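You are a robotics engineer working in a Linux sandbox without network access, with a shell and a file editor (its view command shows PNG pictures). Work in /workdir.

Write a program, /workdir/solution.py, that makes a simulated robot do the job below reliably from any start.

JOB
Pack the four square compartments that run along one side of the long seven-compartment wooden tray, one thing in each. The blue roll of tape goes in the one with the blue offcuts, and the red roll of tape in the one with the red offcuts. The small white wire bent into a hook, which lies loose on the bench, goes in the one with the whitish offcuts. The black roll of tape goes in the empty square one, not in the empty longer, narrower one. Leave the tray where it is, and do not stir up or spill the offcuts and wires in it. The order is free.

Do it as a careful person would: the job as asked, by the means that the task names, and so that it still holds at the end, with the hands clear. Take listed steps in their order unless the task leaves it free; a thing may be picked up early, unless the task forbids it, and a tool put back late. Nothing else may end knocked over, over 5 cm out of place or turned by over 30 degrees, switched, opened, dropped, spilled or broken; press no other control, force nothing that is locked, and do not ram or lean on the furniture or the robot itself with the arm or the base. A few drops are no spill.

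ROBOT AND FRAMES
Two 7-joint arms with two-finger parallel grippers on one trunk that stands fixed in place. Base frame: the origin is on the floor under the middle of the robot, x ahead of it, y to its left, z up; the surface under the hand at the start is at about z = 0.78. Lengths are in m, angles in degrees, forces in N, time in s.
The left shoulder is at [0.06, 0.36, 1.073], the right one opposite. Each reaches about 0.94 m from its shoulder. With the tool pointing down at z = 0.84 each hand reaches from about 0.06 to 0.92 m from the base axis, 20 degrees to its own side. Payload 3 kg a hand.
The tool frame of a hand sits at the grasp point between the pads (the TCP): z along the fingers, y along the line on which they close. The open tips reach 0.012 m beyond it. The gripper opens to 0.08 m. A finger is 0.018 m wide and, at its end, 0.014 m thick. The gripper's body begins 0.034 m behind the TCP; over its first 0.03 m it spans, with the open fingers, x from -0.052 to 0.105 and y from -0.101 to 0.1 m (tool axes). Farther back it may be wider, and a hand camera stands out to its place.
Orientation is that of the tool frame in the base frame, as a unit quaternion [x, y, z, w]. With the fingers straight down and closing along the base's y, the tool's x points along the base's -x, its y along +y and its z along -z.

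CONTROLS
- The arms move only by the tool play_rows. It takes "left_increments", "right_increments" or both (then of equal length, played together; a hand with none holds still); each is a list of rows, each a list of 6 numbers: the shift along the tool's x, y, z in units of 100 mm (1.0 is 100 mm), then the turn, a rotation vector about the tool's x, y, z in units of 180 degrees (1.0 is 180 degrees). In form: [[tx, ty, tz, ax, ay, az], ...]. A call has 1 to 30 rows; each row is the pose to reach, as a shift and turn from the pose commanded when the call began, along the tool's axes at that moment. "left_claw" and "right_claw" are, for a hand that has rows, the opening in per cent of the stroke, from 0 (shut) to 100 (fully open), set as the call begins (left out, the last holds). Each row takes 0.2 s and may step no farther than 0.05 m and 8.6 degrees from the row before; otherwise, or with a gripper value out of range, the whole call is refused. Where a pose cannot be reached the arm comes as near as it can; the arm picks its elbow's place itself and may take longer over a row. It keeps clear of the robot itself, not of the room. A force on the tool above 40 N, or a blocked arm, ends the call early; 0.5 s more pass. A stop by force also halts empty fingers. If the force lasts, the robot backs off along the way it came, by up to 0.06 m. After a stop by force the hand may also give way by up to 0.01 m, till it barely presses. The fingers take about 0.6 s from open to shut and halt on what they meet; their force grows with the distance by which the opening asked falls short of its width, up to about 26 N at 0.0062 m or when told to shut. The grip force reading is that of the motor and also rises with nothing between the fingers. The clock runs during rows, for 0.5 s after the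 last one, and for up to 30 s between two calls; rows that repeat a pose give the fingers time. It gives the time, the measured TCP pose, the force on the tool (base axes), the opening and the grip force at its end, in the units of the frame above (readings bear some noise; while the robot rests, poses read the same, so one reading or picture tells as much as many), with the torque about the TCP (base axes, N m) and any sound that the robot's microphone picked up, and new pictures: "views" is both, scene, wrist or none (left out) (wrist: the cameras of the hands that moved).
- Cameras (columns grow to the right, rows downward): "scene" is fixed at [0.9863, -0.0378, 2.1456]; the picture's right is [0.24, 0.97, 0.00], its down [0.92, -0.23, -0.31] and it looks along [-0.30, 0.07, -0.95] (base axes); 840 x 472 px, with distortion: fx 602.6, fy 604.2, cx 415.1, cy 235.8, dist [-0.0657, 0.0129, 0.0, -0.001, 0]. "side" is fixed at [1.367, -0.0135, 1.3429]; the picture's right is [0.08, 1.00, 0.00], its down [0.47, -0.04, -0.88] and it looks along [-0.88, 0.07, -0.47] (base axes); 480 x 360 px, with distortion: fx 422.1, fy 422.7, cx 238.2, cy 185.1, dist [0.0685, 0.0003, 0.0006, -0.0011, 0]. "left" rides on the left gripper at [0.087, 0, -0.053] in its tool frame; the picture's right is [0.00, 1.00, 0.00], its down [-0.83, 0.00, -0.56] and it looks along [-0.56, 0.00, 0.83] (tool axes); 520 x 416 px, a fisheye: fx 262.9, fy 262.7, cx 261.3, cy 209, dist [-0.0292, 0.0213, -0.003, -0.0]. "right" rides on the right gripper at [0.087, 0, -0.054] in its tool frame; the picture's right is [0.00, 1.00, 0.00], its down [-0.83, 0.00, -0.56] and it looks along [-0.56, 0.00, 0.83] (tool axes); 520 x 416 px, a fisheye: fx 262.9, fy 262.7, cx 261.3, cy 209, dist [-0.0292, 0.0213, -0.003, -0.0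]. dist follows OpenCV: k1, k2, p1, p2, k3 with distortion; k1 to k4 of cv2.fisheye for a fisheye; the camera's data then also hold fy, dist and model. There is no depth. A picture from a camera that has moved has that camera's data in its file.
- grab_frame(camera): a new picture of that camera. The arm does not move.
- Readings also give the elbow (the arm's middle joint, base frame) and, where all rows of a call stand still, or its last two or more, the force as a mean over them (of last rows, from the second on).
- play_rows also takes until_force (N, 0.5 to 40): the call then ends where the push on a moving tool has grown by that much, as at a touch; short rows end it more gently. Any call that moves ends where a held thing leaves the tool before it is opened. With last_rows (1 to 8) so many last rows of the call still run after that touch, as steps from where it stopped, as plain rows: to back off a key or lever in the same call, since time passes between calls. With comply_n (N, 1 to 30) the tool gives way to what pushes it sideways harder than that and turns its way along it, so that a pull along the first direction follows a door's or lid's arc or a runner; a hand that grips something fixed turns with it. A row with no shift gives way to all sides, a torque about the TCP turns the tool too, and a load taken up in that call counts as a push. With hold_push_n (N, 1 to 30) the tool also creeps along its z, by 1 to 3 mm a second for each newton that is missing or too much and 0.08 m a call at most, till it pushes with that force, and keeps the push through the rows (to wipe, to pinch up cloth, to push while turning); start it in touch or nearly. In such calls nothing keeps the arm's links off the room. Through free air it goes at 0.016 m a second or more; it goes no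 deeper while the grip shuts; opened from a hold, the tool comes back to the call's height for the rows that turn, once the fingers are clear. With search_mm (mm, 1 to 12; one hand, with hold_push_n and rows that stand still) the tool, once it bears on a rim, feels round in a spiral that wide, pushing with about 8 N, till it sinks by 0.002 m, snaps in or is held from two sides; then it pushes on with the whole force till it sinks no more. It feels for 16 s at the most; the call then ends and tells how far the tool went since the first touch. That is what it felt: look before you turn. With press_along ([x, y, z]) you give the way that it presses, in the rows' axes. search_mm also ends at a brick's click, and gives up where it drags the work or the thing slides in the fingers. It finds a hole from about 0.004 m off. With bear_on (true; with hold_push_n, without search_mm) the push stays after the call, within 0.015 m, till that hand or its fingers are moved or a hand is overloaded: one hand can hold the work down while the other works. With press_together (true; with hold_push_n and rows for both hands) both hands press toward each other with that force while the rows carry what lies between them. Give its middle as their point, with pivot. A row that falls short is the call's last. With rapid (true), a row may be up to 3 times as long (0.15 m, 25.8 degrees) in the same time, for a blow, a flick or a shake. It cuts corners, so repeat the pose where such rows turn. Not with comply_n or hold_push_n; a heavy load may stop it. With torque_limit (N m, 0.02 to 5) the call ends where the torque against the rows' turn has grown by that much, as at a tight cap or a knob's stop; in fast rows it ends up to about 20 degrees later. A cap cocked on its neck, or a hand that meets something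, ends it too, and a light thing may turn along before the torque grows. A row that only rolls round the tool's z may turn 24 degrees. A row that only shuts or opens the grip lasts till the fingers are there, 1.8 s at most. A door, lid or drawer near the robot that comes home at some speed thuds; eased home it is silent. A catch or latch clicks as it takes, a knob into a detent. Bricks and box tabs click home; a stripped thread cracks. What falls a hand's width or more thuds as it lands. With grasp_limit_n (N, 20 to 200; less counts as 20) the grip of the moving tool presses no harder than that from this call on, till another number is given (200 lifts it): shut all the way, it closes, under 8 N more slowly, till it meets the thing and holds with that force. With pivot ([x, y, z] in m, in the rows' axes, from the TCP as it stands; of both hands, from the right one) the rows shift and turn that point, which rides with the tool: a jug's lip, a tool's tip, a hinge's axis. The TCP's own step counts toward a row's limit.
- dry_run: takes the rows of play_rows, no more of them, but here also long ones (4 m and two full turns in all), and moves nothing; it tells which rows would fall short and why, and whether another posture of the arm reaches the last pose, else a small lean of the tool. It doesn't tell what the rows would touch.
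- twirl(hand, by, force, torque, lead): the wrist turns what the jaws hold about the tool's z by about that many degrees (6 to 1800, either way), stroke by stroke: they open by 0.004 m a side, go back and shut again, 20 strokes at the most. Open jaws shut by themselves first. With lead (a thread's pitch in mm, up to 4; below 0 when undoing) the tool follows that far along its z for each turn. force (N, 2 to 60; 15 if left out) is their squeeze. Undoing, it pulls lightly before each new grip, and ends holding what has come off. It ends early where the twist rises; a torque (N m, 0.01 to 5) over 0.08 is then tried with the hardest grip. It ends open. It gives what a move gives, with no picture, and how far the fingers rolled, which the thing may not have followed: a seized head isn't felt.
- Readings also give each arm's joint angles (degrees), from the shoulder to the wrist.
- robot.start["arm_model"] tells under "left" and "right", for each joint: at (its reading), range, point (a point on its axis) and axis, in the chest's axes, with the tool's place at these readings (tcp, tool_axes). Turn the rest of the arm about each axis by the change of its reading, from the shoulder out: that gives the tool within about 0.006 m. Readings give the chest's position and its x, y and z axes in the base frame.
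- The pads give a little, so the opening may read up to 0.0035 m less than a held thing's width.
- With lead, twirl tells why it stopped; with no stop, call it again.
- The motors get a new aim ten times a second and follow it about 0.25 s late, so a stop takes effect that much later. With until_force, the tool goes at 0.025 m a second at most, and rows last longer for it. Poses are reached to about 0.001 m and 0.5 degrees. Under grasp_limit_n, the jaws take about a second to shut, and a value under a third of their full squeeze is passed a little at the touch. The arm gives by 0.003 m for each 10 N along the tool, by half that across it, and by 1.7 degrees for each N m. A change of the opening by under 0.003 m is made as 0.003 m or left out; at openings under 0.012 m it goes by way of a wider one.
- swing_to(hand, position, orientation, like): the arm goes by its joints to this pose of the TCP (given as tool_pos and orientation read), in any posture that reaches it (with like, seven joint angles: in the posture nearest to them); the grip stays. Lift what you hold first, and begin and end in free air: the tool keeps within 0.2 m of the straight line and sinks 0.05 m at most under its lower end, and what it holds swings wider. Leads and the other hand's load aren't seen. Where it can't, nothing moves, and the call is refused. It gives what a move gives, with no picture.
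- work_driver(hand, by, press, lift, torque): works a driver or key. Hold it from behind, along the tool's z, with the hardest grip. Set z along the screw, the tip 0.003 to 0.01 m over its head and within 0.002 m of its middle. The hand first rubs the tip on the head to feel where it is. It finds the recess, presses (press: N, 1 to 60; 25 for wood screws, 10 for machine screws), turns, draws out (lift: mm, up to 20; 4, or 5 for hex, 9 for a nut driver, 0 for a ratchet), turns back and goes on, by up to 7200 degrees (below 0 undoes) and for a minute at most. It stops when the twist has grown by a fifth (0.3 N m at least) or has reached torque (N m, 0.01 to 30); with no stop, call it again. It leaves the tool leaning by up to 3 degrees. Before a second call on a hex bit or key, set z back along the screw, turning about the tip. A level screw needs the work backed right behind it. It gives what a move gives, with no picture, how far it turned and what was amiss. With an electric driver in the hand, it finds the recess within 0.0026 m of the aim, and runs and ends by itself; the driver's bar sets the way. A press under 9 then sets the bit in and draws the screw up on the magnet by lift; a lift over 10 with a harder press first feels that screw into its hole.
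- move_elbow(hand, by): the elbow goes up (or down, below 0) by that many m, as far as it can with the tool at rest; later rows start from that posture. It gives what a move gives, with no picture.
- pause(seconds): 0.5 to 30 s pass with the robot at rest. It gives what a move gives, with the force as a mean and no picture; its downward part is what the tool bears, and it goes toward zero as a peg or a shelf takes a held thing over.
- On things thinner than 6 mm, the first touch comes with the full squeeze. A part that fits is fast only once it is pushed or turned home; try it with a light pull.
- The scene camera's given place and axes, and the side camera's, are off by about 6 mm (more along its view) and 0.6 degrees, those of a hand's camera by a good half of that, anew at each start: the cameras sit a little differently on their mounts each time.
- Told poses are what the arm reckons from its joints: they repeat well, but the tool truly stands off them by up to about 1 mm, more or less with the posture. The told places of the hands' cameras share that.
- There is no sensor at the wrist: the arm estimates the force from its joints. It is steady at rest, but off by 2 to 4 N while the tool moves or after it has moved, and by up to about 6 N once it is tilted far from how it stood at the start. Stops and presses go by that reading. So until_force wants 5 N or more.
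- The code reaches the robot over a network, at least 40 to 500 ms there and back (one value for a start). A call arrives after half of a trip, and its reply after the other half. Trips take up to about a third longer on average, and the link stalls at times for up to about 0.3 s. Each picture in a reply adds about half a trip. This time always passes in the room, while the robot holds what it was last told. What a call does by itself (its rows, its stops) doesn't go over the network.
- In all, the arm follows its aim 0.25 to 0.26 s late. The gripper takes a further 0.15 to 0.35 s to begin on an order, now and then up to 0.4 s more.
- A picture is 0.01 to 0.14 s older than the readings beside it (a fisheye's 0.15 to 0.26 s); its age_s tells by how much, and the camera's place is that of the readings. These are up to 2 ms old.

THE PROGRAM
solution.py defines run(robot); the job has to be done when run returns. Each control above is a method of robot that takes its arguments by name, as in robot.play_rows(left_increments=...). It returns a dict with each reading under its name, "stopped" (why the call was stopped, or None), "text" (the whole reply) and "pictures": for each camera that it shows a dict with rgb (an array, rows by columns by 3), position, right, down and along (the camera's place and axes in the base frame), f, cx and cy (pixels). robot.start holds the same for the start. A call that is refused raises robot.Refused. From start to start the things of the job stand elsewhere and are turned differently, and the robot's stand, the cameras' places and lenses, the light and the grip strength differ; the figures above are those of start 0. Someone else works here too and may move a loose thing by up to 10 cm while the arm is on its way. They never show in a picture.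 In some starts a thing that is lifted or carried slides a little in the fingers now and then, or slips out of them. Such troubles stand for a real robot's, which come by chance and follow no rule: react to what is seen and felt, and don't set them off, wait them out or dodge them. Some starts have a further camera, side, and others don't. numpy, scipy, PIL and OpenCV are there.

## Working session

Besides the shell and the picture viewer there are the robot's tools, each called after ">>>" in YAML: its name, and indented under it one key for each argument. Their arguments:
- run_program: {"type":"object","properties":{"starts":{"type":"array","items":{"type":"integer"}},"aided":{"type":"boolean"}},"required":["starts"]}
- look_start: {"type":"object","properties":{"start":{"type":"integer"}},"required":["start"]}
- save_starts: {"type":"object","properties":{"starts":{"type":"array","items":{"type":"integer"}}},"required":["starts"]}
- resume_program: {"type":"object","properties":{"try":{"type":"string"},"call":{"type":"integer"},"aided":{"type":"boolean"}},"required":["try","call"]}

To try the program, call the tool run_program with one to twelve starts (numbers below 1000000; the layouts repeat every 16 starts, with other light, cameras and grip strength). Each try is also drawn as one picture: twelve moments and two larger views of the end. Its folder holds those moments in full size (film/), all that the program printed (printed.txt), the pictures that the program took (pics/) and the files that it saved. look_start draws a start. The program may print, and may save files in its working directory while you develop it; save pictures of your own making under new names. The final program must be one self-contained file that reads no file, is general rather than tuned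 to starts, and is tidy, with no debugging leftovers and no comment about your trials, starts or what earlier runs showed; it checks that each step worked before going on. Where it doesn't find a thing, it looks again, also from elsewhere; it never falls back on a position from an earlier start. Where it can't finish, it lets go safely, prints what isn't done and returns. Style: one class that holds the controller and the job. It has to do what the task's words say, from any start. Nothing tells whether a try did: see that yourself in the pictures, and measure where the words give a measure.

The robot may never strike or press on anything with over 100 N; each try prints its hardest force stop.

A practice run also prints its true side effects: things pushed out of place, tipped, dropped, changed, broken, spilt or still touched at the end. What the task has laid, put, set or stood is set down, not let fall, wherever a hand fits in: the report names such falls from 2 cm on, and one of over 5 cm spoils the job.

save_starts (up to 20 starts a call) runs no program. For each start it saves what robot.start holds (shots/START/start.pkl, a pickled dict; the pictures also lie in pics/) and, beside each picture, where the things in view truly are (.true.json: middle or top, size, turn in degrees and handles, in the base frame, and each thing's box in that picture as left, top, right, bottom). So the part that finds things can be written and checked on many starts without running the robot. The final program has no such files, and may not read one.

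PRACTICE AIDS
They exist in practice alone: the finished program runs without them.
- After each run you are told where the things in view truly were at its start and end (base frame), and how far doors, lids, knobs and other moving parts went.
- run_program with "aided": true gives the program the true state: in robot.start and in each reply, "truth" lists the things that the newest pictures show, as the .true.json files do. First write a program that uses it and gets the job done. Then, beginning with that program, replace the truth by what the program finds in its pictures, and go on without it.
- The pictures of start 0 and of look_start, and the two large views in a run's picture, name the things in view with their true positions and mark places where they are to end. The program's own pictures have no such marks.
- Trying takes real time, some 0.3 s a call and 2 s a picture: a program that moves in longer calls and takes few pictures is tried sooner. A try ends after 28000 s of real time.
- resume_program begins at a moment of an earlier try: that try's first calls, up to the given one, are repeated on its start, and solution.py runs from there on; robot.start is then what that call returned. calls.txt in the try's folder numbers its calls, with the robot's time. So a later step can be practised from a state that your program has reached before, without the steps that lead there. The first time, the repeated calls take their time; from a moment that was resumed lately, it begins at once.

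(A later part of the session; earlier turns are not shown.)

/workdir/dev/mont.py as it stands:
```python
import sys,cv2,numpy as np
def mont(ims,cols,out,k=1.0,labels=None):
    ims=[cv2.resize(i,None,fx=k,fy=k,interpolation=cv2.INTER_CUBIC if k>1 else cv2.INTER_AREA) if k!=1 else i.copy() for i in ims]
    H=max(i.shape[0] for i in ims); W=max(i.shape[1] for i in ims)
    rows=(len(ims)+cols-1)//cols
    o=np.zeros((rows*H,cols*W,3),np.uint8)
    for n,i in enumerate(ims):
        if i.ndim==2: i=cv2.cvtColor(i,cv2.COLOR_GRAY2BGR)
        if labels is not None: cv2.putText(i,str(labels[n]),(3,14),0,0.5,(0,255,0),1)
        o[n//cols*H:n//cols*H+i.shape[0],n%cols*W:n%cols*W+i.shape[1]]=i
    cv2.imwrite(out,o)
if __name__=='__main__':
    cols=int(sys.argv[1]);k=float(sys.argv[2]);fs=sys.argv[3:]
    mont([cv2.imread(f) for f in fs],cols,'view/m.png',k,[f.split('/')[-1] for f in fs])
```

```bash
cd /workdir; mkdir -p src; cat > src/a_head.py <<'E'
"""Pack three rolls of tape and a wire hook into the square compartments of the offcut tray.

A compartment is barely wider than a roll, so a roll is carried from inside: the shut fingertips
enter its bore and spread. The hook is pinched on a straight leg. The bore leaves under 2 mm of
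play, so each hand first calibrates its camera on the rim of the tray.

Lengths are in m and angles in degrees. A hand's attitude is its yaw (the heading in which its
camera looks, 0 along the base's x) and its lean (a horizontal rotation vector).
"""
from types import SimpleNamespace

import cv2
import numpy as np
from scipy.ndimage import gaussian_filter1d, map_coordinates
from scipy.optimize import least_squares, linear_sum_assignment
from scipy.spatial.transform import Rotation


class TrayPacker:
    """Controller, vision and job. A step that fails raises RuntimeError and is tried anew."""

    NAMES = {"blue": "blue roll", "red": "red roll", "black": "black roll", "hook": "white hook"}
    SIDE = {"left": 1, "right": -1}
    ATTEMPTS = 6

    # The hand, in its tool frame. Boxes are (x, y, z) ranges: body, upper body, front box, camera.
    TIP = 0.012
    BODY = 0.034
    STROKE = 0.08
    FINGER_ROOT = (0.0105, 0.026)
    HAND_BOXES = (((-0.021, 0.021), (-0.101, 0.101), (-0.052, -0.034)),
                  ((-0.032, 0.032), (-0.103, 0.103), (-0.090, -0.052)),
                  ((-0.052, -0.020), (-0.022, 0.022), (-0.080, -0.044)),
                  ((0.070, 0.105), (-0.022, 0.022), (-0.080, -0.049)))
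    CAMERA_OFFSET = 0.087
    MOUNT_SPREAD = np.array([0.003, 0.003, 0.008, 0.007, 0.007, 0.007])
    SHOULDER = (0.06, 0.36)
    REACH = 0.79
    YAW_RANGE = (-60, 190)
    TOUCH_FORCE = 6

    # The tray, from the middle of its rim; the square compartments lie on its -x side.
    # Walls are (axis across the wall, offset on it, from, to, height over the rim).
    NOMINAL_BENCH = 0.78
    TRAY_HALF = np.array([0.077, 0.158])
    TRAY_HEIGHT = 0.0622
    WALL_WIDTH = 0.005
    WALLS = ((0, -0.0746, -0.150, 0.150, 0.0), (0, 0.0746, -0.150, 0.150, 0.0),
             (0, 0.0044, -0.148, 0.148, -0.0015),
             (1, -0.1560, -0.068, 0.068, 0.0), (1, 0.1560, -0.068, 0.068, 0.0),
             (1, -0.0781, -0.067, -0.003, -0.0007), (1, -0.0030, -0.067, -0.003, -0.0007),
             (1, 0.0746, -0.067, -0.003, -0.0007),
             (1, -0.0501, 0.012, 0.067, -0.0007), (1, 0.0600, 0.012, 0.067, -0.0007))
    SQUARES = np.array([[-0.0351, y] for y in (-0.1171, -0.0405, 0.0358, 0.1153)])
    SQUARE_HALF = np.array([0.037, 0.035])

    # A roll and the top of its cardboard core.
    ROLL_RADIUS = 0.031
    ROLL_HEIGHT = 0.019
    CORE_RADIUS = 0.0187
    CORE_WIDTH = 0.0032
    BORE_DEPTH = 0.010
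    BORE_SPREAD = 0.008

    # The hook's middle line; the first and the last point are its bare copper ends.
    HOOK = np.array([(-18.3, 9.8), (-17.4, 5.7), (-16.4, 2.0), (-15.0, -1.6), (-13.1, -5.0),
                     (-10.4, -7.8), (-6.9, -9.4), (-3.1, -9.8), (0.7, -8.9), (4.0, -7.1),
                     (7.0, -4.6), (9.6, -1.7), (12.0, 1.4), (18.3, 9.8)]) / 1000
    HOOK_OPENING = 0.014

    def __init__(self, robot):
        self.robot = robot
        self.readings = dict(robot.start)
        self.mounts = {}
        self.tray = np.array([0.0, 0.0, self.NOMINAL_BENCH + self.TRAY_HEIGHT, 0.0])
        self.goals = {}
        self.last_seen = {}
        self.packed = set()
        self.active = None

    @property
    def rim(self):
        return self.tray[2]

    @property
    def bench(self):
        return self.tray[2] - self.TRAY_HEIGHT

    @staticmethod
    def turned(points, angle):
        """Points in the plane, turned by an angle."""
        cos, sin = np.cos(np.radians(angle)), np.sin(np.radians(angle))
        return np.asarray(points, float) @ np.array([[cos, sin], [-sin, cos]])

    def from_tray(self, points):
        return self.turned(points, self.tray[3]) + self.tray[:2]

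    def to_tray(self, points):
        return self.turned(np.asarray(points)[..., :2] - self.tray[:2], -self.tray[3])

    def tray_distance(self, points):
        """Horizontal distance from the tray's outline; negative inside it."""
        beyond = np.abs(self.to_tray(points)) - self.TRAY_HALF
        return np.linalg.norm(np.maximum(beyond, 0), axis=-1) + np.minimum(beyond.max(-1), 0)

E
cat > src/c_vision.py <<'E'
    # ---------------------------------------------------------------- cameras

    def make_view(self, camera, picture):
        """A picture with its camera's data and, for a hand camera, the state of that hand."""
        view = SimpleNamespace(
            camera=camera, rgb=np.asarray(picture["rgb"], np.float32),
            position=np.array(picture["position"], float),
            axes=np.array([picture["right"], picture["down"], picture["along"]], float),
            focal=np.array([picture["f"], picture.get("fy", picture["f"])]),
            middle=np.array([picture["cx"], picture["cy"]]),
            dist=np.r_[picture.get("dist", ()), np.zeros(5)],
            fisheye=picture.get("model") == "fisheye", tool=None)
        if camera in self.SIDE:
            view.tool = (self.position(camera), self.rotation(camera), self.gap(camera))
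        return view

    def look(self, camera):
        return self.make_view(camera, self.robot.grab_frame(camera=camera)["pictures"][camera])

    def camera_pose(self, view, mount=None):
        """The camera's place and axes, corrected by the shift and turn of its mount."""
        if mount is None:
            mount = self.mounts.get(view.camera, np.zeros(6))
        turn = Rotation.from_rotvec(mount[3:]).as_matrix()
        return view.position + mount[:3] @ view.axes, turn.T @ view.axes

    def project(self, view, points, mount=None):
        position, axes = self.camera_pose(view, mount)
        x, y, z = np.moveaxis((points - position) @ axes.T, -1, 0)
        k = view.dist
        if view.fisheye:
            radius = np.hypot(x, y) + 1e-9
            angle = np.arctan2(radius, z)
            scale = angle * np.polyval([k[3], k[2], k[1], k[0], 1], np.minimum(angle, 1.5) ** 2)
            u, v = x * scale / radius, y * scale / radius
        else:
            x, y = np.clip([x, y] / np.maximum(z, 1e-3), -1.5, 1.5)
            square = x * x + y * y
            scale = np.polyval([k[4], k[1], k[0], 1], square)
            u = x * scale + 2 * k[2] * x * y + k[3] * (square + 2 * x * x)
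            v = y * scale + 2 * k[3] * x * y + k[2] * (square + 2 * y * y)
        return np.stack([u, v], -1) * view.focal + view.middle

    def in_sight(self, view, points, pixels):
        """Which points lie in the picture and are not hidden by the camera's own hand."""
        height, width = view.rgb.shape[:2]
        seen = ((pixels > 2) & (pixels < [width - 3, height - 3])).all(-1)
        if view.tool is None:
            return seen
        seen &= np.linalg.norm(pixels - view.middle, axis=-1) < 0.52 * width
        position, rotation, gap = view.tool
        eye = (self.camera_pose(view)[0] - position) @ rotation.as_matrix()
        rays = (points - position) @ rotation.as_matrix() - eye
        for plane in (0.011, 0.0, -0.011):
            share = (plane - eye[0]) / np.minimum(rays[..., 0], -1e-9)
            y = np.abs(eye[1] + share * rays[..., 1]) - gap / 2
            z = eye[2] + share * rays[..., 2]
            thickness = np.interp(z, [-0.026, -0.006], [0.028, 0.016])
            finger = (y > -0.002) & (y < thickness) & (z < self.TIP + 0.001)
            seen &= (share > 1) | ~(finger | (z < -0.022))
        return seen

    def top_down(self, view, middle, half, z, pitch):
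        """The picture as it falls on the level plane z: colours, where they count, and places."""
        axes = [c + np.arange(-h, h + pitch / 2, pitch) for c, h in zip(middle[:2], half)]
        points = np.stack(np.broadcast_arrays(axes[0][:, None], axes[1][None], z), -1)
        pixels = self.project(view, points).astype(np.float32)
        image = cv2.remap(view.rgb, pixels[..., 0], pixels[..., 1], cv2.INTER_LINEAR)
        return image, self.in_sight(view, points, pixels), points[..., :2]

    def colours(self, view, points):
        """The colours at points in space, and which of them are in sight."""
        pixels = self.project(view, points)
        rows_columns = np.moveaxis(pixels[..., ::-1], -1, 0)
        channels = [map_coordinates(view.rgb[..., c], rows_columns, order=1) for c in range(3)]
        return np.stack(channels, -1), self.in_sight(view, points, pixels)

    @staticmethod
    def shifted(image, offset):
        """The image as sampled at an offset of (rows, columns)."""
        matrix = np.array([[1.0, 0.0, -offset[1]], [0.0, 1.0, -offset[0]]])
        return cv2.warpAffine(image, matrix, image.shape[::-1], borderMode=cv2.BORDER_REPLICATE)

    def ridge(self, level, offset):
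        """How much brighter each pixel is than both its neighbours at plus and minus offset."""
        return level - np.maximum(self.shifted(level, offset), self.shifted(level, -offset))

    @staticmethod
    def peaks(score, least, radius):
        """Indices of the local maxima that reach a least score, the best first."""
        tops = (score >= least) & (score == cv2.dilate(score, np.ones((2 * radius + 1,) * 2)))
        return sorted(zip(*np.nonzero(tops)), key=lambda index: -score[index])

    def trace_strip(self, view, points, across, width, reach, mount):
        """Find a bright level strip within reach of each of its expected middle points.

        Returns the pixels found, the strip's normals in the picture and which finds count.
        """
        pitch = 0.00025
        steps = np.arange(-reach - width, reach + width, pitch)
        along = np.cross(across, [0, 0, 1])
        patch = (points[:, None, None] + steps[:, None, None] * across[:, None, None]
                 + np.linspace(-0.4, 0.4, 5)[:, None] * width * along[:, None, None])
        pixels = self.project(view, patch, mount)
        brightness = view.rgb[..., 1:].mean(-1)
        profile = map_coordinates(brightness, [pixels[..., 1], pixels[..., 0]], order=1).mean(-1)
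        slope = gaussian_filter1d(profile, 2, order=1) / (profile.mean(1, keepdims=True) + 10)
        span = round(width / pitch)
        score = np.sqrt(slope[:, :-span].clip(0)) + np.sqrt((-slope[:, span:]).clip(0))
        best = score.argmax(1).clip(1, score.shape[1] - 2)
        before, top, after = (score[np.arange(len(points)), best + i] for i in (-1, 0, 1))
        fraction = np.clip(0.5 * (before - after) / (before - 2 * top + after - 1e-9), -1, 1)
        offset = steps[best] + (span / 2 + fraction) * pitch
        middles = points + offset[:, None] * across
        found = self.project(view, middles, mount)
        tangent = self.project(view, middles + 1e-4 * along, mount) - found
        normal = self.turned(tangent / np.linalg.norm(tangent, axis=1, keepdims=True), 90)
        good = (top > 0.2) & (np.abs(offset) < reach) & self.in_sight(view, middles, found)
        return found, normal, good

    def fit_strips(self, views, model, guess, spread, width, reaches):
        """Fit the values of a model of bright strips to pictures, in ever narrower searches.

        model(values) gives the strips' middle points, their cross directions and the camera's
        mount (or None). Returns the values and, per view, the share of points that agree.
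        """
        def misses(values, traces):
            points, _, mount = model(values)
            return [((self.project(view, points, mount) - found) * normal).sum(1)[good]
                    for view, (found, normal, good) in zip(views, traces)]

        def cost(change, traces, scale):
            miss = np.concatenate(misses(guess + change * spread, traces)) / scale
            return np.r_[3 * scale * np.sign(miss) * np.sqrt(np.log1p(miss ** 2)), change]

        change = np.zeros(len(guess))
        for reach in reaches:
            points, across, mount = model(guess + change * spread)
            traces = [self.trace_strip(v, points, across, width, reach, mount) for v in views]
            change = least_squares(cost, change, args=(traces, reach / 0.003), max_nfev=20).x
        values = guess + change * spread
        return values, [np.sum(np.abs(miss) < 0.8) / len(points) for miss in misses(values, traces)]

    # ---------------------------------------------------------------- finding the tray

    def spot_tray(self, view):
        """The best match of the rim's pattern in a picture: its score and the tray's pose."""
        pitch, half, middle = 0.0025, 0.5, np.array([0.65, 0.0])
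        image, seen, _ = self.top_down(view, middle, (half, half), self.rim, pitch)
        level = np.log(image[..., 1:].mean(-1) + 15)
        centre, margin = round(half / pitch), round(self.TRAY_HALF[1] / pitch) + 2
        size = len(level) - 2 * margin
        length = sum(wall[3] - wall[2] for wall in self.WALLS) / pitch
        best = (0.0, self.tray)
        for yaw in range(-90, 90, 3):
            matrix = cv2.getRotationMatrix2D((centre, centre), -yaw, 1)
            upright, valid = (cv2.warpAffine(a, matrix, level.shape) for a in (level, np.float32(seen)))
            sums = []
            for axis, offset in enumerate(np.eye(2) * 2.4):
                ridge = (self.ridge(upright, offset) / 0.25).clip(0, 1) * (valid > 0.99)
                ridge = cv2.blur(ridge, (7, 1) if axis == 0 else (1, 7)) ** 2
                ridge = cv2.dilate(ridge, np.ones((4, 1) if axis == 0 else (1, 4)))
                sums.append(np.cumsum(ridge if axis == 0 else ridge.T, axis=1))
            for flip in (1, -1):
                score = np.zeros((size, size), np.float32)
                for axis, *span, _ in self.WALLS:
                    at, a, b = (margin + round(flip * value / pitch) for value in span)
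                    rows = sums[axis][at:at + size]
                    wall = np.abs(rows[:, b:b + size] - rows[:, a:a + size])
                    score += wall if axis == 0 else wall.T
                score = cv2.blur(score, (3, 3)) / length
                index = np.unravel_index(score.argmax(), score.shape)
                if score[index] > best[0]:
                    place = middle + self.turned((np.array(index) + margin - centre) * pitch, yaw)
                    best = (score[index], np.r_[place, self.rim, yaw + 90 * (1 - flip)])
        return best

    def rim_model(self, values):
        """Points on the middle of the walls' tops for a tray pose, optionally with a mount."""
        points, across = [], []
        for axis, offset, start, end, height in self.WALLS:
            for along in np.linspace(start, end, int((end - start) / 0.007) + 1):
                points.append((along, offset, height) if axis else (offset, along, height))
                across.append((axis == 0, axis == 1, 0))
        turn = Rotation.from_euler("z", values[3], degrees=True)
        mount = values[4:] if len(values) > 4 else None
        return turn.apply(points) + values[:3], turn.apply(np.array(across, float)), mount

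    def track_tray(self, view):
        """Bring the tray's pose up to date from a calibrated hand camera; False if not seen."""
        spread = np.array([0.01, 0.01, 0.0002, 2.0])
        for search in (False, True):
            guess = self.spot_tray(view)[1] if search else self.tray
            pose, (share,) = self.fit_strips([view], self.rim_model, guess, spread,
                                             self.WALL_WIDTH, (0.008, 0.004, 0.002))
            if share > 0.3:
                self.tray = np.r_[pose[:2], self.rim, pose[3]]
                return True
        return False

    def floor_colours(self, view, square):
        """Colours on the floor of a square compartment, as far as it shows, over the rim's."""
        grid = np.stack(np.meshgrid(*[np.linspace(-0.03, 0.03, 31)] * 2), -1).reshape(-1, 2)
        floor = self.bench + 0.010
        points = np.c_[self.from_tray(square + grid), np.full(len(grid), floor)]
        eye = self.camera_pose(view)[0]
        at_rim = points + (eye - points) * (self.rim - floor) / (eye[2] - floor)
        colours, seen = self.colours(view, points)
        seen &= (np.abs(self.to_tray(at_rim) - square) < self.SQUARE_HALF - 0.002).all(1)
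        rim, rim_seen = self.colours(view, self.rim_model(self.tray)[0])
        return (colours[seen] + 3) / np.median(rim[rim_seen], axis=0)

    def read_compartments(self, views):
        """Match each thing to a square compartment by the colour of the offcuts in it."""
        shares = []
        for square in self.SQUARES:
            red, green, blue = np.vstack([self.floor_colours(view, square) for view in views]).T
            if len(red) < 300:
                raise RuntimeError("a compartment's floor is out of sight")
            shares.append([np.mean(blue > 2 * red), np.mean((red > 1.8 * green) & (blue > green)),
                           np.mean((np.abs(np.log(blue / red)) < 0.25) & (green > 0.15))])
        shares = np.array(shares)
        fits = np.c_[shares[:, :2], -shares.sum(1), shares[:, 2]]
        squares, things = linear_sum_assignment(fits, maximize=True)
        if any(fits[s, t] < 0.03 for s, t in zip(squares, things) if t != 2):
            raise RuntimeError("the offcuts' colours are unclear")
        self.goals = {list(self.NAMES)[t]: self.SQUARES[s] for s, t in zip(squares, things)}

    # ---------------------------------------------------------------- finding the things

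    def circle(self, count):
        angles = np.linspace(0, 2 * np.pi, count, endpoint=False)
        return np.c_[np.cos(angles), np.sin(angles), np.zeros(count)]

    def roll_colour(self, view, top):
        """The colour of the roll whose top face has this middle, judged against its core."""
        rays = self.circle(24)
        core, seen = self.colours(view, top + self.CORE_RADIUS * rays)
        face, face_seen = self.colours(view, top + 0.0255 * rays)
        seen &= face_seen
        if seen.sum() < 6:
            return None
        red, green, blue = np.median(np.log((face[seen] + 5) / (core[seen] + 5)), axis=0)
        if red - green > 0.2 and blue - green > -0.1:
            return "red"
        if blue - red > 0.62:
            return "blue"
        return "black" if blue - red > 0.0 and green < -0.15 else None

    def spot_rolls(self, view, middle, half, top):
        """Rolls whose top lies near the height top, by their core: (score, colour, place)."""
        pitch = 0.0015
        image, seen, places = self.top_down(view, middle, half, top, pitch)
        level = cv2.GaussianBlur(np.log(image[..., 1] + 10), (0, 0), 0.6)
        score = np.zeros_like(level)
        rays = self.circle(20)[:, :2] / pitch
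        for ray in rays:
            bore, core, face = (self.shifted(level, ray * r) for r in (0.0125, self.CORE_RADIUS, 0.025))
            valid = self.shifted(np.float32(seen), ray * 0.025) > 0.99
            score += ((core - np.maximum(bore, face)) / 0.2).clip(-0.5, 1) * valid / len(rays)
        found = []
        for index in self.peaks(score, 0.35, 12):
            place = np.r_[places[index], top]
            found.append((score[index], self.roll_colour(view, place), place))
        return found

    def fit_roll(self, views, guess, reaches=(0.005, 0.003, 0.0015)):
        """The middle of a roll's top face, and per view the share of its core that agrees."""
        rays = self.circle(48)
        return self.fit_strips(views, lambda top: (top + self.CORE_RADIUS * rays, rays, None), guess,
                               np.array([0.01, 0.01, 0.005]), self.CORE_WIDTH, reaches)

    def hook_line(self, pose):
        """The hook's middle line for a pose (x, y, angle, side up as 1 or -1)."""
        return self.turned(self.HOOK * [pose[3], 1], pose[2]) + pose[:2]

    def spot_hooks(self, view, middle, half):
        """Matches of the hook's shape on the open bench: (score, pose), the best first."""
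        pitch, height = 0.001, self.bench + 0.002
        image, seen, places = self.top_down(view, middle, half, height, pitch)
        eye = self.camera_pose(view)[0]
        for share in np.linspace(0, (self.rim - height) / (eye[2] - height), 4):
            seen &= self.tray_distance(places + share * (eye[:2] - places)) > 0.002
        level = cv2.GaussianBlur(np.log(image[..., 2] + 25), (0, 0), 0.8)
        ridges = [(self.ridge(level, self.turned([0, 4.0], angle)) / 0.35).clip(0, 1) * seen
                  for angle in range(0, 180, 15)]
        clutter = cv2.blur(np.max(ridges, axis=0), (55, 55))
        margin = 40
        ridges = [np.pad(cv2.GaussianBlur(ridge, (0, 0), 0.7), margin) for ridge in ridges]
        best, poses = np.zeros_like(level), np.zeros(level.shape + (2,), np.float32)
        for side in (1, -1):
            for angle in range(0, 360, 10):
                line = self.hook_line((0, 0, angle, side))[1:-1] / pitch
                tangents = np.gradient(line, axis=0)
                beyond = [line[0] - 3 * tangents[0], line[-1] + 3 * tangents[-1]]
                weights = [1 / len(line)] * len(line) + [-0.2, -0.2]
                score = np.zeros_like(level)
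                for point, tangent, weight in zip([*line, *beyond], [*tangents, *tangents[[0, -1]]], weights):
                    ridge = ridges[round(np.degrees(np.arctan2(tangent[1], tangent[0])) / 15) % 12]
                    row, column = np.round(point).astype(int) + margin
                    score += weight * ridge[row:row + len(level), column:column + level.shape[1]]
                poses[score > best] = angle, side
                best = np.maximum(best, score)
        best -= 2 * (clutter - 0.1).clip(0)
        return [(best[index], np.r_[places[index], poses[index]]) for index in self.peaks(best, 0.35, 20)]

    def fit_hook(self, view, pose):
        """A rough pose of the hook made exact, and the share of the wire that agrees."""
        def model(values):
            line = self.hook_line(np.r_[values, pose[3]])[1:-1]
            across = self.turned(np.gradient(line, axis=0), 90)
            across /= np.linalg.norm(across, axis=1, keepdims=True)
            level = np.zeros(len(line))
            return np.c_[line, level + self.bench + 0.002], np.c_[across, level], None

        values, (share,) = self.fit_strips([view], model, pose[:3], np.array([0.002, 0.002, 6.0]),
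                                           0.0033, (0.003, 0.002))
        return np.r_[values, pose[3]], share

E
cat > src/b_arms.py <<'E'
    # ---------------------------------------------------------------- arms

    def position(self, hand):
        return np.array(self.readings[f"{hand}_tool_pos"], float)

    def rotation(self, hand):
        return Rotation.from_quat(self.readings[f"{hand}_orientation"])

    def gap(self, hand):
        return self.readings[f"{hand}_finger_gap"]

E
cat > dev/common.py <<'E'
import sys,glob,json,pickle,os,time,numpy as np,cv2
sys.path.insert(0,'dev')
from mont import mont
from types import SimpleNamespace
np.set_printoptions(precision=3,suppress=True,linewidth=170)
exec(''.join(open(f).read() for f in sorted(glob.glob('src/[a-e]_*.py'))))
def load(s):
    st=pickle.load(open(f'shots/{s}/start.pkl','rb')); P=TrayPacker(SimpleNamespace(start=st))
    V={c:P.make_view(c,p) for c,p in st['pictures'].items()}
    T={}
    for f in glob.glob(f'shots/{s}/pics/*.true.json'):
        for t in json.load(open(f))['things']: T[(t['name'],tuple(t.get('centre',t.get('top'))))]=t
    tray=np.array([k[1] for k in T if k[0].startswith('blue offcut comp')][0][:2])+[0.035,0.117]
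    rolls=sorted([np.array(k[1][:2]) for k in T if k[0]=='insulating tape'],key=lambda p:p[1])
    hook=[t for k,t in T.items() if 'hooked' in k[0]][0]
    return P,V,tray,rolls,hook
E
cat > dev/t_tray.py <<'E'
exec(open('dev/common.py').read())
for s in range(int(sys.argv[1]),int(sys.argv[2])):
    P,V,tray,rolls,hook=load(s); o=f'{s:3d}'; t0=time.time()
    for c,v in V.items():
        sc,p=P.spot_tray(v); e=np.linalg.norm(p[:2]-tray)*1000
        o+=f' | {c[:2]} {sc:.2f} {e:3.0f} {p[3]:3.0f}'+('!' if e>30 or abs(p[3])>6 else ' ')
    print(o,round(time.time()-t0,1),flush=True)
E
python3 dev/t_tray.py 0 28 > /tmp/a.txt & python3 dev/t_tray.py 28 56 > /tmp/b.txt; wait; cat /tmp/a.txt /tmp/b.txt
```

```text
  0 | sc 0.94   6   0  | ri 0.92   2   0  | le 0.66   8   0  | si 0.91   8   0  1.9
  1 | sc 0.92   4   0  | ri 0.91   4   0  | le 0.81   4   0  | si 0.55  10   0  1.9
  2 | sc 0.94  13   0  | ri 0.64   7   0  | le 0.63   8   0  | si 0.87  10   0  1.8
  3 | sc 0.94   9   0  | ri 0.78   6   0  | le 0.82   8   0  | si 0.23  13   0  1.9
  4 | sc 0.94  21   0  | ri 0.42  16   0  | le 0.67   5   0  | si 0.58   6   0  1.9
  5 | sc 0.94   6   0  | ri 0.69   2   0  | le 0.79  10   0  | si 0.17  10   0  1.9
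  6 | sc 0.95  18   0  | ri 0.62   7   0  | le 0.83   6   0  | si 0.43  16   0  1.9
  7 | sc 0.93   6   0  | ri 0.86   9   0  | le 0.71   0   0  | si 0.66  13   0  1.7
  8 | sc 0.93   6   0  | ri 0.92   5   0  | le 0.65   4   0  | si 0.78   8   0  1.8
  9 | sc 0.88  10   0  | ri 0.92   4   0  | le 0.56  10   0  | si 0.27  10   0  1.8
 10 | sc 0.94   6   0  | ri 0.84   5   0  | le 0.66   9   0  | si 0.74   5   0  1.7
 11 | sc 0.94  13   0  | ri 0.81   4   0  | le 0.50   6   0  | si 0.50  13   0  1.7
 12 | sc 0.93  13   0  | ri 0.92  10   0  | le 0.74   3   0  | si 0.33   6   0  1.8
 13 | sc 0.83   4   0  | ri 0.90   2   0  | le 0.71   7   0  | si 0.78   8   0  1.8
 14 | sc 0.94  16   0  | ri 0.89   8   0  | le 0.84   2   0  | si 0.50  20   0  1.9
 15 | sc 0.95   8   0  | ri 0.91  11   0  | le 0.75   8   0  | si 0.42   6   0  1.9
 16 | sc 0.93   7   0  | ri 0.90   8   0  | le 0.79   2   0  | si 0.72   7   0  1.9
 17 | sc 0.94  10   0  | ri 0.92   7   0  | le 0.55   5   0  | si 0.70  13   0  1.9
 18 | sc 0.94  13   0  | ri 0.94   2   0  | le 0.71   8   0  | si 0.53   0   0  1.9
 19 | sc 0.94  13   0  | ri 0.91   4   0  | le 0.27   2   0  | si 0.66  24   0  1.9
 20 | sc 0.81   5   0  | ri 0.85   6   0  | le 0.66   6   0  | si 0.44  24   0  2.0
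 21 | sc 0.93   9   0  | ri 0.87   4   0  | le 0.75   3   0  | si 0.80   3   0  1.9
 22 | sc 0.93  12   0  | ri 0.85   3   0  | le 0.61   8   0  | si 0.74  13   0  1.9
 23 | sc 0.94   8   0  | ri 0.67   7   0  | le 0.74   6   0  | si 0.79  15   0  2.0
 24 | sc 0.91  11   0  | ri 0.75   2   0  | le 0.53   7   0  | si 0.42   5   0  2.0
 25 | sc 0.93  10   0  | ri 0.81   6   0  | le 0.47   3   0  | si 0.65  11   0  2.0
 26 | sc 0.83  18   0  | ri 0.87   9   0  | le 0.70  10   0  | si 0.78   3   0  1.9
 27 | sc 0.89  11   0  | ri 0.80   8   0  | le 0.82   4   0  | si 0.68  20   0  1.8
 28 | sc 0.93   9   0  | ri 0.94   5   0  | le 0.89   6   0  | si 0.75  13   0  1.8
 29 | sc 0.94   8   0  | ri 0.89   5   0  | le 0.78   7   0  | si 0.71   7   0  2.0
 30 | sc 0.94   8   0  | ri 0.65   2   0  | le 0.62   4   0  | si 0.45  10   0  2.0
 31 | sc 0.91  17   0  | ri 0.86   2   0  | le 0.68   4   0  | si 0.61   7   0  1.9
 32 | sc 0.93   2   0  | ri 0.86   3   0  | le 0.32   5   0  | si 0.49  20   0  1.8
 33 | sc 0.94  13   0  | ri 0.91   2   0  | le 0.80   4   0  | si 0.37   7   0  1.9
 34 | sc 0.93  18   0  | ri 0.93   5   0  | le 0.76   0   0  | si 0.75   5   0  1.8
 35 | sc 0.93  13   0  | ri 0.93   0   0  | le 0.74   4   0  | si 0.42  16   0  1.8
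 36 | sc 0.93  11   0  | ri 0.75   2   0  | le 0.85   6   0  | si 0.26  17   0  1.8
 37 | sc 0.94   2   0  | ri 0.84   3   0  | le 0.84   4   0  | si 0.48   8   0  1.8
 38 | sc 0.94  13   0  | ri 0.78   4   0  | le 0.68   3   0  | si 0.60  13   0  1.7
 39 | sc 0.80  24   0  | ri 0.69   9   0  | le 0.78   0   0  | si 0.45   4   0  1.7
 40 | sc 0.89  15   0  | ri 0.79   9   0  | le 0.48   7   0  | si 0.47  12   0  1.8
 41 | sc 0.94  20   0  | ri 0.84   6   0  | le 0.61   2   0  | si 0.82   8   0  1.8
 42 | sc 0.94  13   0  | ri 0.93   5   0  | le 0.75   5   0  | si 0.79   9   0  1.9
 43 | sc 0.92   8   0  | ri 0.83   2   0  | le 0.59   4   0  | si 0.64   9   0  2.0
 44 | sc 0.94  14   0  | ri 0.94   2   0  | le 0.80   5   0  | si 0.72   4   0  1.9
 45 | sc 0.92  18   0  | ri 0.91   2   0  | le 0.56  13   0  | si 0.37   5   0  2.0
 46 | sc 0.94   8   0  | ri 0.91   7   0  | le 0.76   6   0  | si 0.67   2   0  1.9
 47 | sc 0.94  17   0  | ri 0.76   0   0  | le 0.55   2   0  | si 0.75  10   0  2.0
 48 | sc 0.94   3   0  | ri 0.76   6   0  | le 0.75   5   0  | si 0.68   7   0  1.9
 49 | sc 0.94   3   0  | ri 0.94   5   0  | le 0.83   6   0  | si 0.63   9   0  1.9
 50 | sc 0.87  11   0  | ri 0.94   4   0  | le 0.70  13   0  | si 0.59   6   0  1.9
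 51 | sc 0.93   2   0  | ri 0.62   0   0  | le 0.28   0   0  | si 0.51   6   0  2.0
 52 | sc 0.94   5   0  | ri 0.46   4   0  | le 0.80   6   0  | si 0.41   4   0  2.0
 53 | sc 0.94   6   0  | ri 0.88   6   0  | le 0.80   4   0  | si 0.62   9   0  2.0
 54 | sc 0.92   9   0  | ri 0.69   5   0  | le 0.68   5   0  | si 0.58  18   0  1.9
 55 | sc 0.89  10   0  | ri 0.87   2   0  | le 0.66   2   0  | si 0.52  11   0  2.0
```

```bash
cd /workdir && ls . src dev runs && cat src/a_head.py src/b_arms.py
```

```text
.:
dev
pics
runs
shots
solution.py
src
start0
view

dev:
cal004.npy
cal1.py
cal2.py
common.py
exp1.py
exp2.py
exp3.py
exp4.py
exp5.py
exp6.py
explib.py
geo.py
hookshape.py
mont.py
o1.py
sn.py
survey.py
sz.py
t_tray.py
z1.py

runs:
002_start0
003_start0
004_start0
005_start0
006_start0
008_start0

src:
a_head.py
b_arms.py
c_vision.py
"""Pack three rolls of tape and a wire hook into the square compartments of the offcut tray.

A compartment is barely wider than a roll, so a roll is carried from inside: the shut fingertips
enter its bore and spread. The hook is pinched on a straight leg. The bore leaves under 2 mm of
play, so each hand first calibrates its camera on the rim of the tray.

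Lengths are in m and angles in degrees. A hand's attitude is its yaw (the heading in which its
camera looks, 0 along the base's x) and its lean (a horizontal rotation vector).
"""
from types import SimpleNamespace

import cv2
import numpy as np
from scipy.ndimage import gaussian_filter1d, map_coordinates
from scipy.optimize import least_squares, linear_sum_assignment
from scipy.spatial.transform import Rotation


class TrayPacker:
    """Controller, vision and job. A step that fails raises RuntimeError and is tried anew."""

    NAMES = {"blue": "blue roll", "red": "red roll", "black": "black roll", "hook": "white hook"}
    SIDE = {"left": 1, "right": -1}
    ATTEMPTS = 6

    # The hand, in its tool frame. Boxes are (x, y, z) ranges: body, upper body, front box, camera.
    TIP = 0.012
    BODY = 0.034
    STROKE = 0.08
    FINGER_ROOT = (0.0105, 0.026)
    HAND_BOXES = (((-0.021, 0.021), (-0.101, 0.101), (-0.052, -0.034)),
                  ((-0.032, 0.032), (-0.103, 0.103), (-0.090, -0.052)),
                  ((-0.052, -0.020), (-0.022, 0.022), (-0.080, -0.044)),
                  ((0.070, 0.105), (-0.022, 0.022), (-0.080, -0.049)))
    CAMERA_OFFSET = 0.087
    MOUNT_SPREAD = np.array([0.003, 0.003, 0.008, 0.007, 0.007, 0.007])
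    SHOULDER = (0.06, 0.36)
    REACH = 0.79
    YAW_RANGE = (-60, 190)
    TOUCH_FORCE = 6

    # The tray, from the middle of its rim; the square compartments lie on its -x side.
    # Walls are (axis across the wall, offset on it, from, to, height over the rim).
    NOMINAL_BENCH = 0.78
    TRAY_HALF = np.array([0.077, 0.158])
    TRAY_HEIGHT = 0.0622
    WALL_WIDTH = 0.005
    WALLS = ((0, -0.0746, -0.150, 0.150, 0.0), (0, 0.0746, -0.150, 0.150, 0.0),
             (0, 0.0044, -0.148, 0.148, -0.0015),
             (1, -0.1560, -0.068, 0.068, 0.0), (1, 0.1560, -0.068, 0.068, 0.0),
             (1, -0.0781, -0.067, -0.003, -0.0007), (1, -0.0030, -0.067, -0.003, -0.0007),
             (1, 0.0746, -0.067, -0.003, -0.0007),
             (1, -0.0501, 0.012, 0.067, -0.0007), (1, 0.0600, 0.012, 0.067, -0.0007))
    SQUARES = np.array([[-0.0351, y] for y in (-0.1171, -0.0405, 0.0358, 0.1153)])
    SQUARE_HALF = np.array([0.037, 0.035])

    # A roll and the top of its cardboard core.
    ROLL_RADIUS = 0.031
    ROLL_HEIGHT = 0.019
    CORE_RADIUS = 0.0187
    CORE_WIDTH = 0.0032
    BORE_DEPTH = 0.010
    BORE_SPREAD = 0.008

    # The hook's middle line; the first and the last point are its bare copper ends.
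    HOOK = np.array([(-18.3, 9.8), (-17.4, 5.7), (-16.4, 2.0), (-15.0, -1.6), (-13.1, -5.0),
                     (-10.4, -7.8), (-6.9, -9.4), (-3.1, -9.8), (0.7, -8.9), (4.0, -7.1),
                     (7.0, -4.6), (9.6, -1.7), (12.0, 1.4), (18.3, 9.8)]) / 1000
    HOOK_OPENING = 0.014

    def __init__(self, robot):
        self.robot = robot
        self.readings = dict(robot.start)
        self.mounts = {}
        self.tray = np.array([0.0, 0.0, self.NOMINAL_BENCH + self.TRAY_HEIGHT, 0.0])
        self.goals = {}
        self.last_seen = {}
        self.packed = set()
        self.active = None

    @property
    def rim(self):
        return self.tray[2]

    @property
    def bench(self):
        return self.tray[2] - self.TRAY_HEIGHT

    @staticmethod
    def turned(points, angle):
        """Points in the plane, turned by an angle."""
        cos, sin = np.cos(np.radians(angle)), np.sin(np.radians(angle))
        return np.asarray(points, float) @ np.array([[cos, sin], [-sin, cos]])

    def from_tray(self, points):
        return self.turned(points, self.tray[3]) + self.tray[:2]

    def to_tray(self, points):
        return self.turned(np.asarray(points)[..., :2] - self.tray[:2], -self.tray[3])

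    def tray_distance(self, points):
        """Horizontal distance from the tray's outline; negative inside it."""
        beyond = np.abs(self.to_tray(points)) - self.TRAY_HALF
        return np.linalg.norm(np.maximum(beyond, 0), axis=-1) + np.minimum(beyond.max(-1), 0)

    # ---------------------------------------------------------------- arms

    def position(self, hand):
        return np.array(self.readings[f"{hand}_tool_pos"], float)

    def rotation(self, hand):
        return Rotation.from_quat(self.readings[f"{hand}_orientation"])

    def gap(self, hand):
        return self.readings[f"{hand}_finger_gap"]
```

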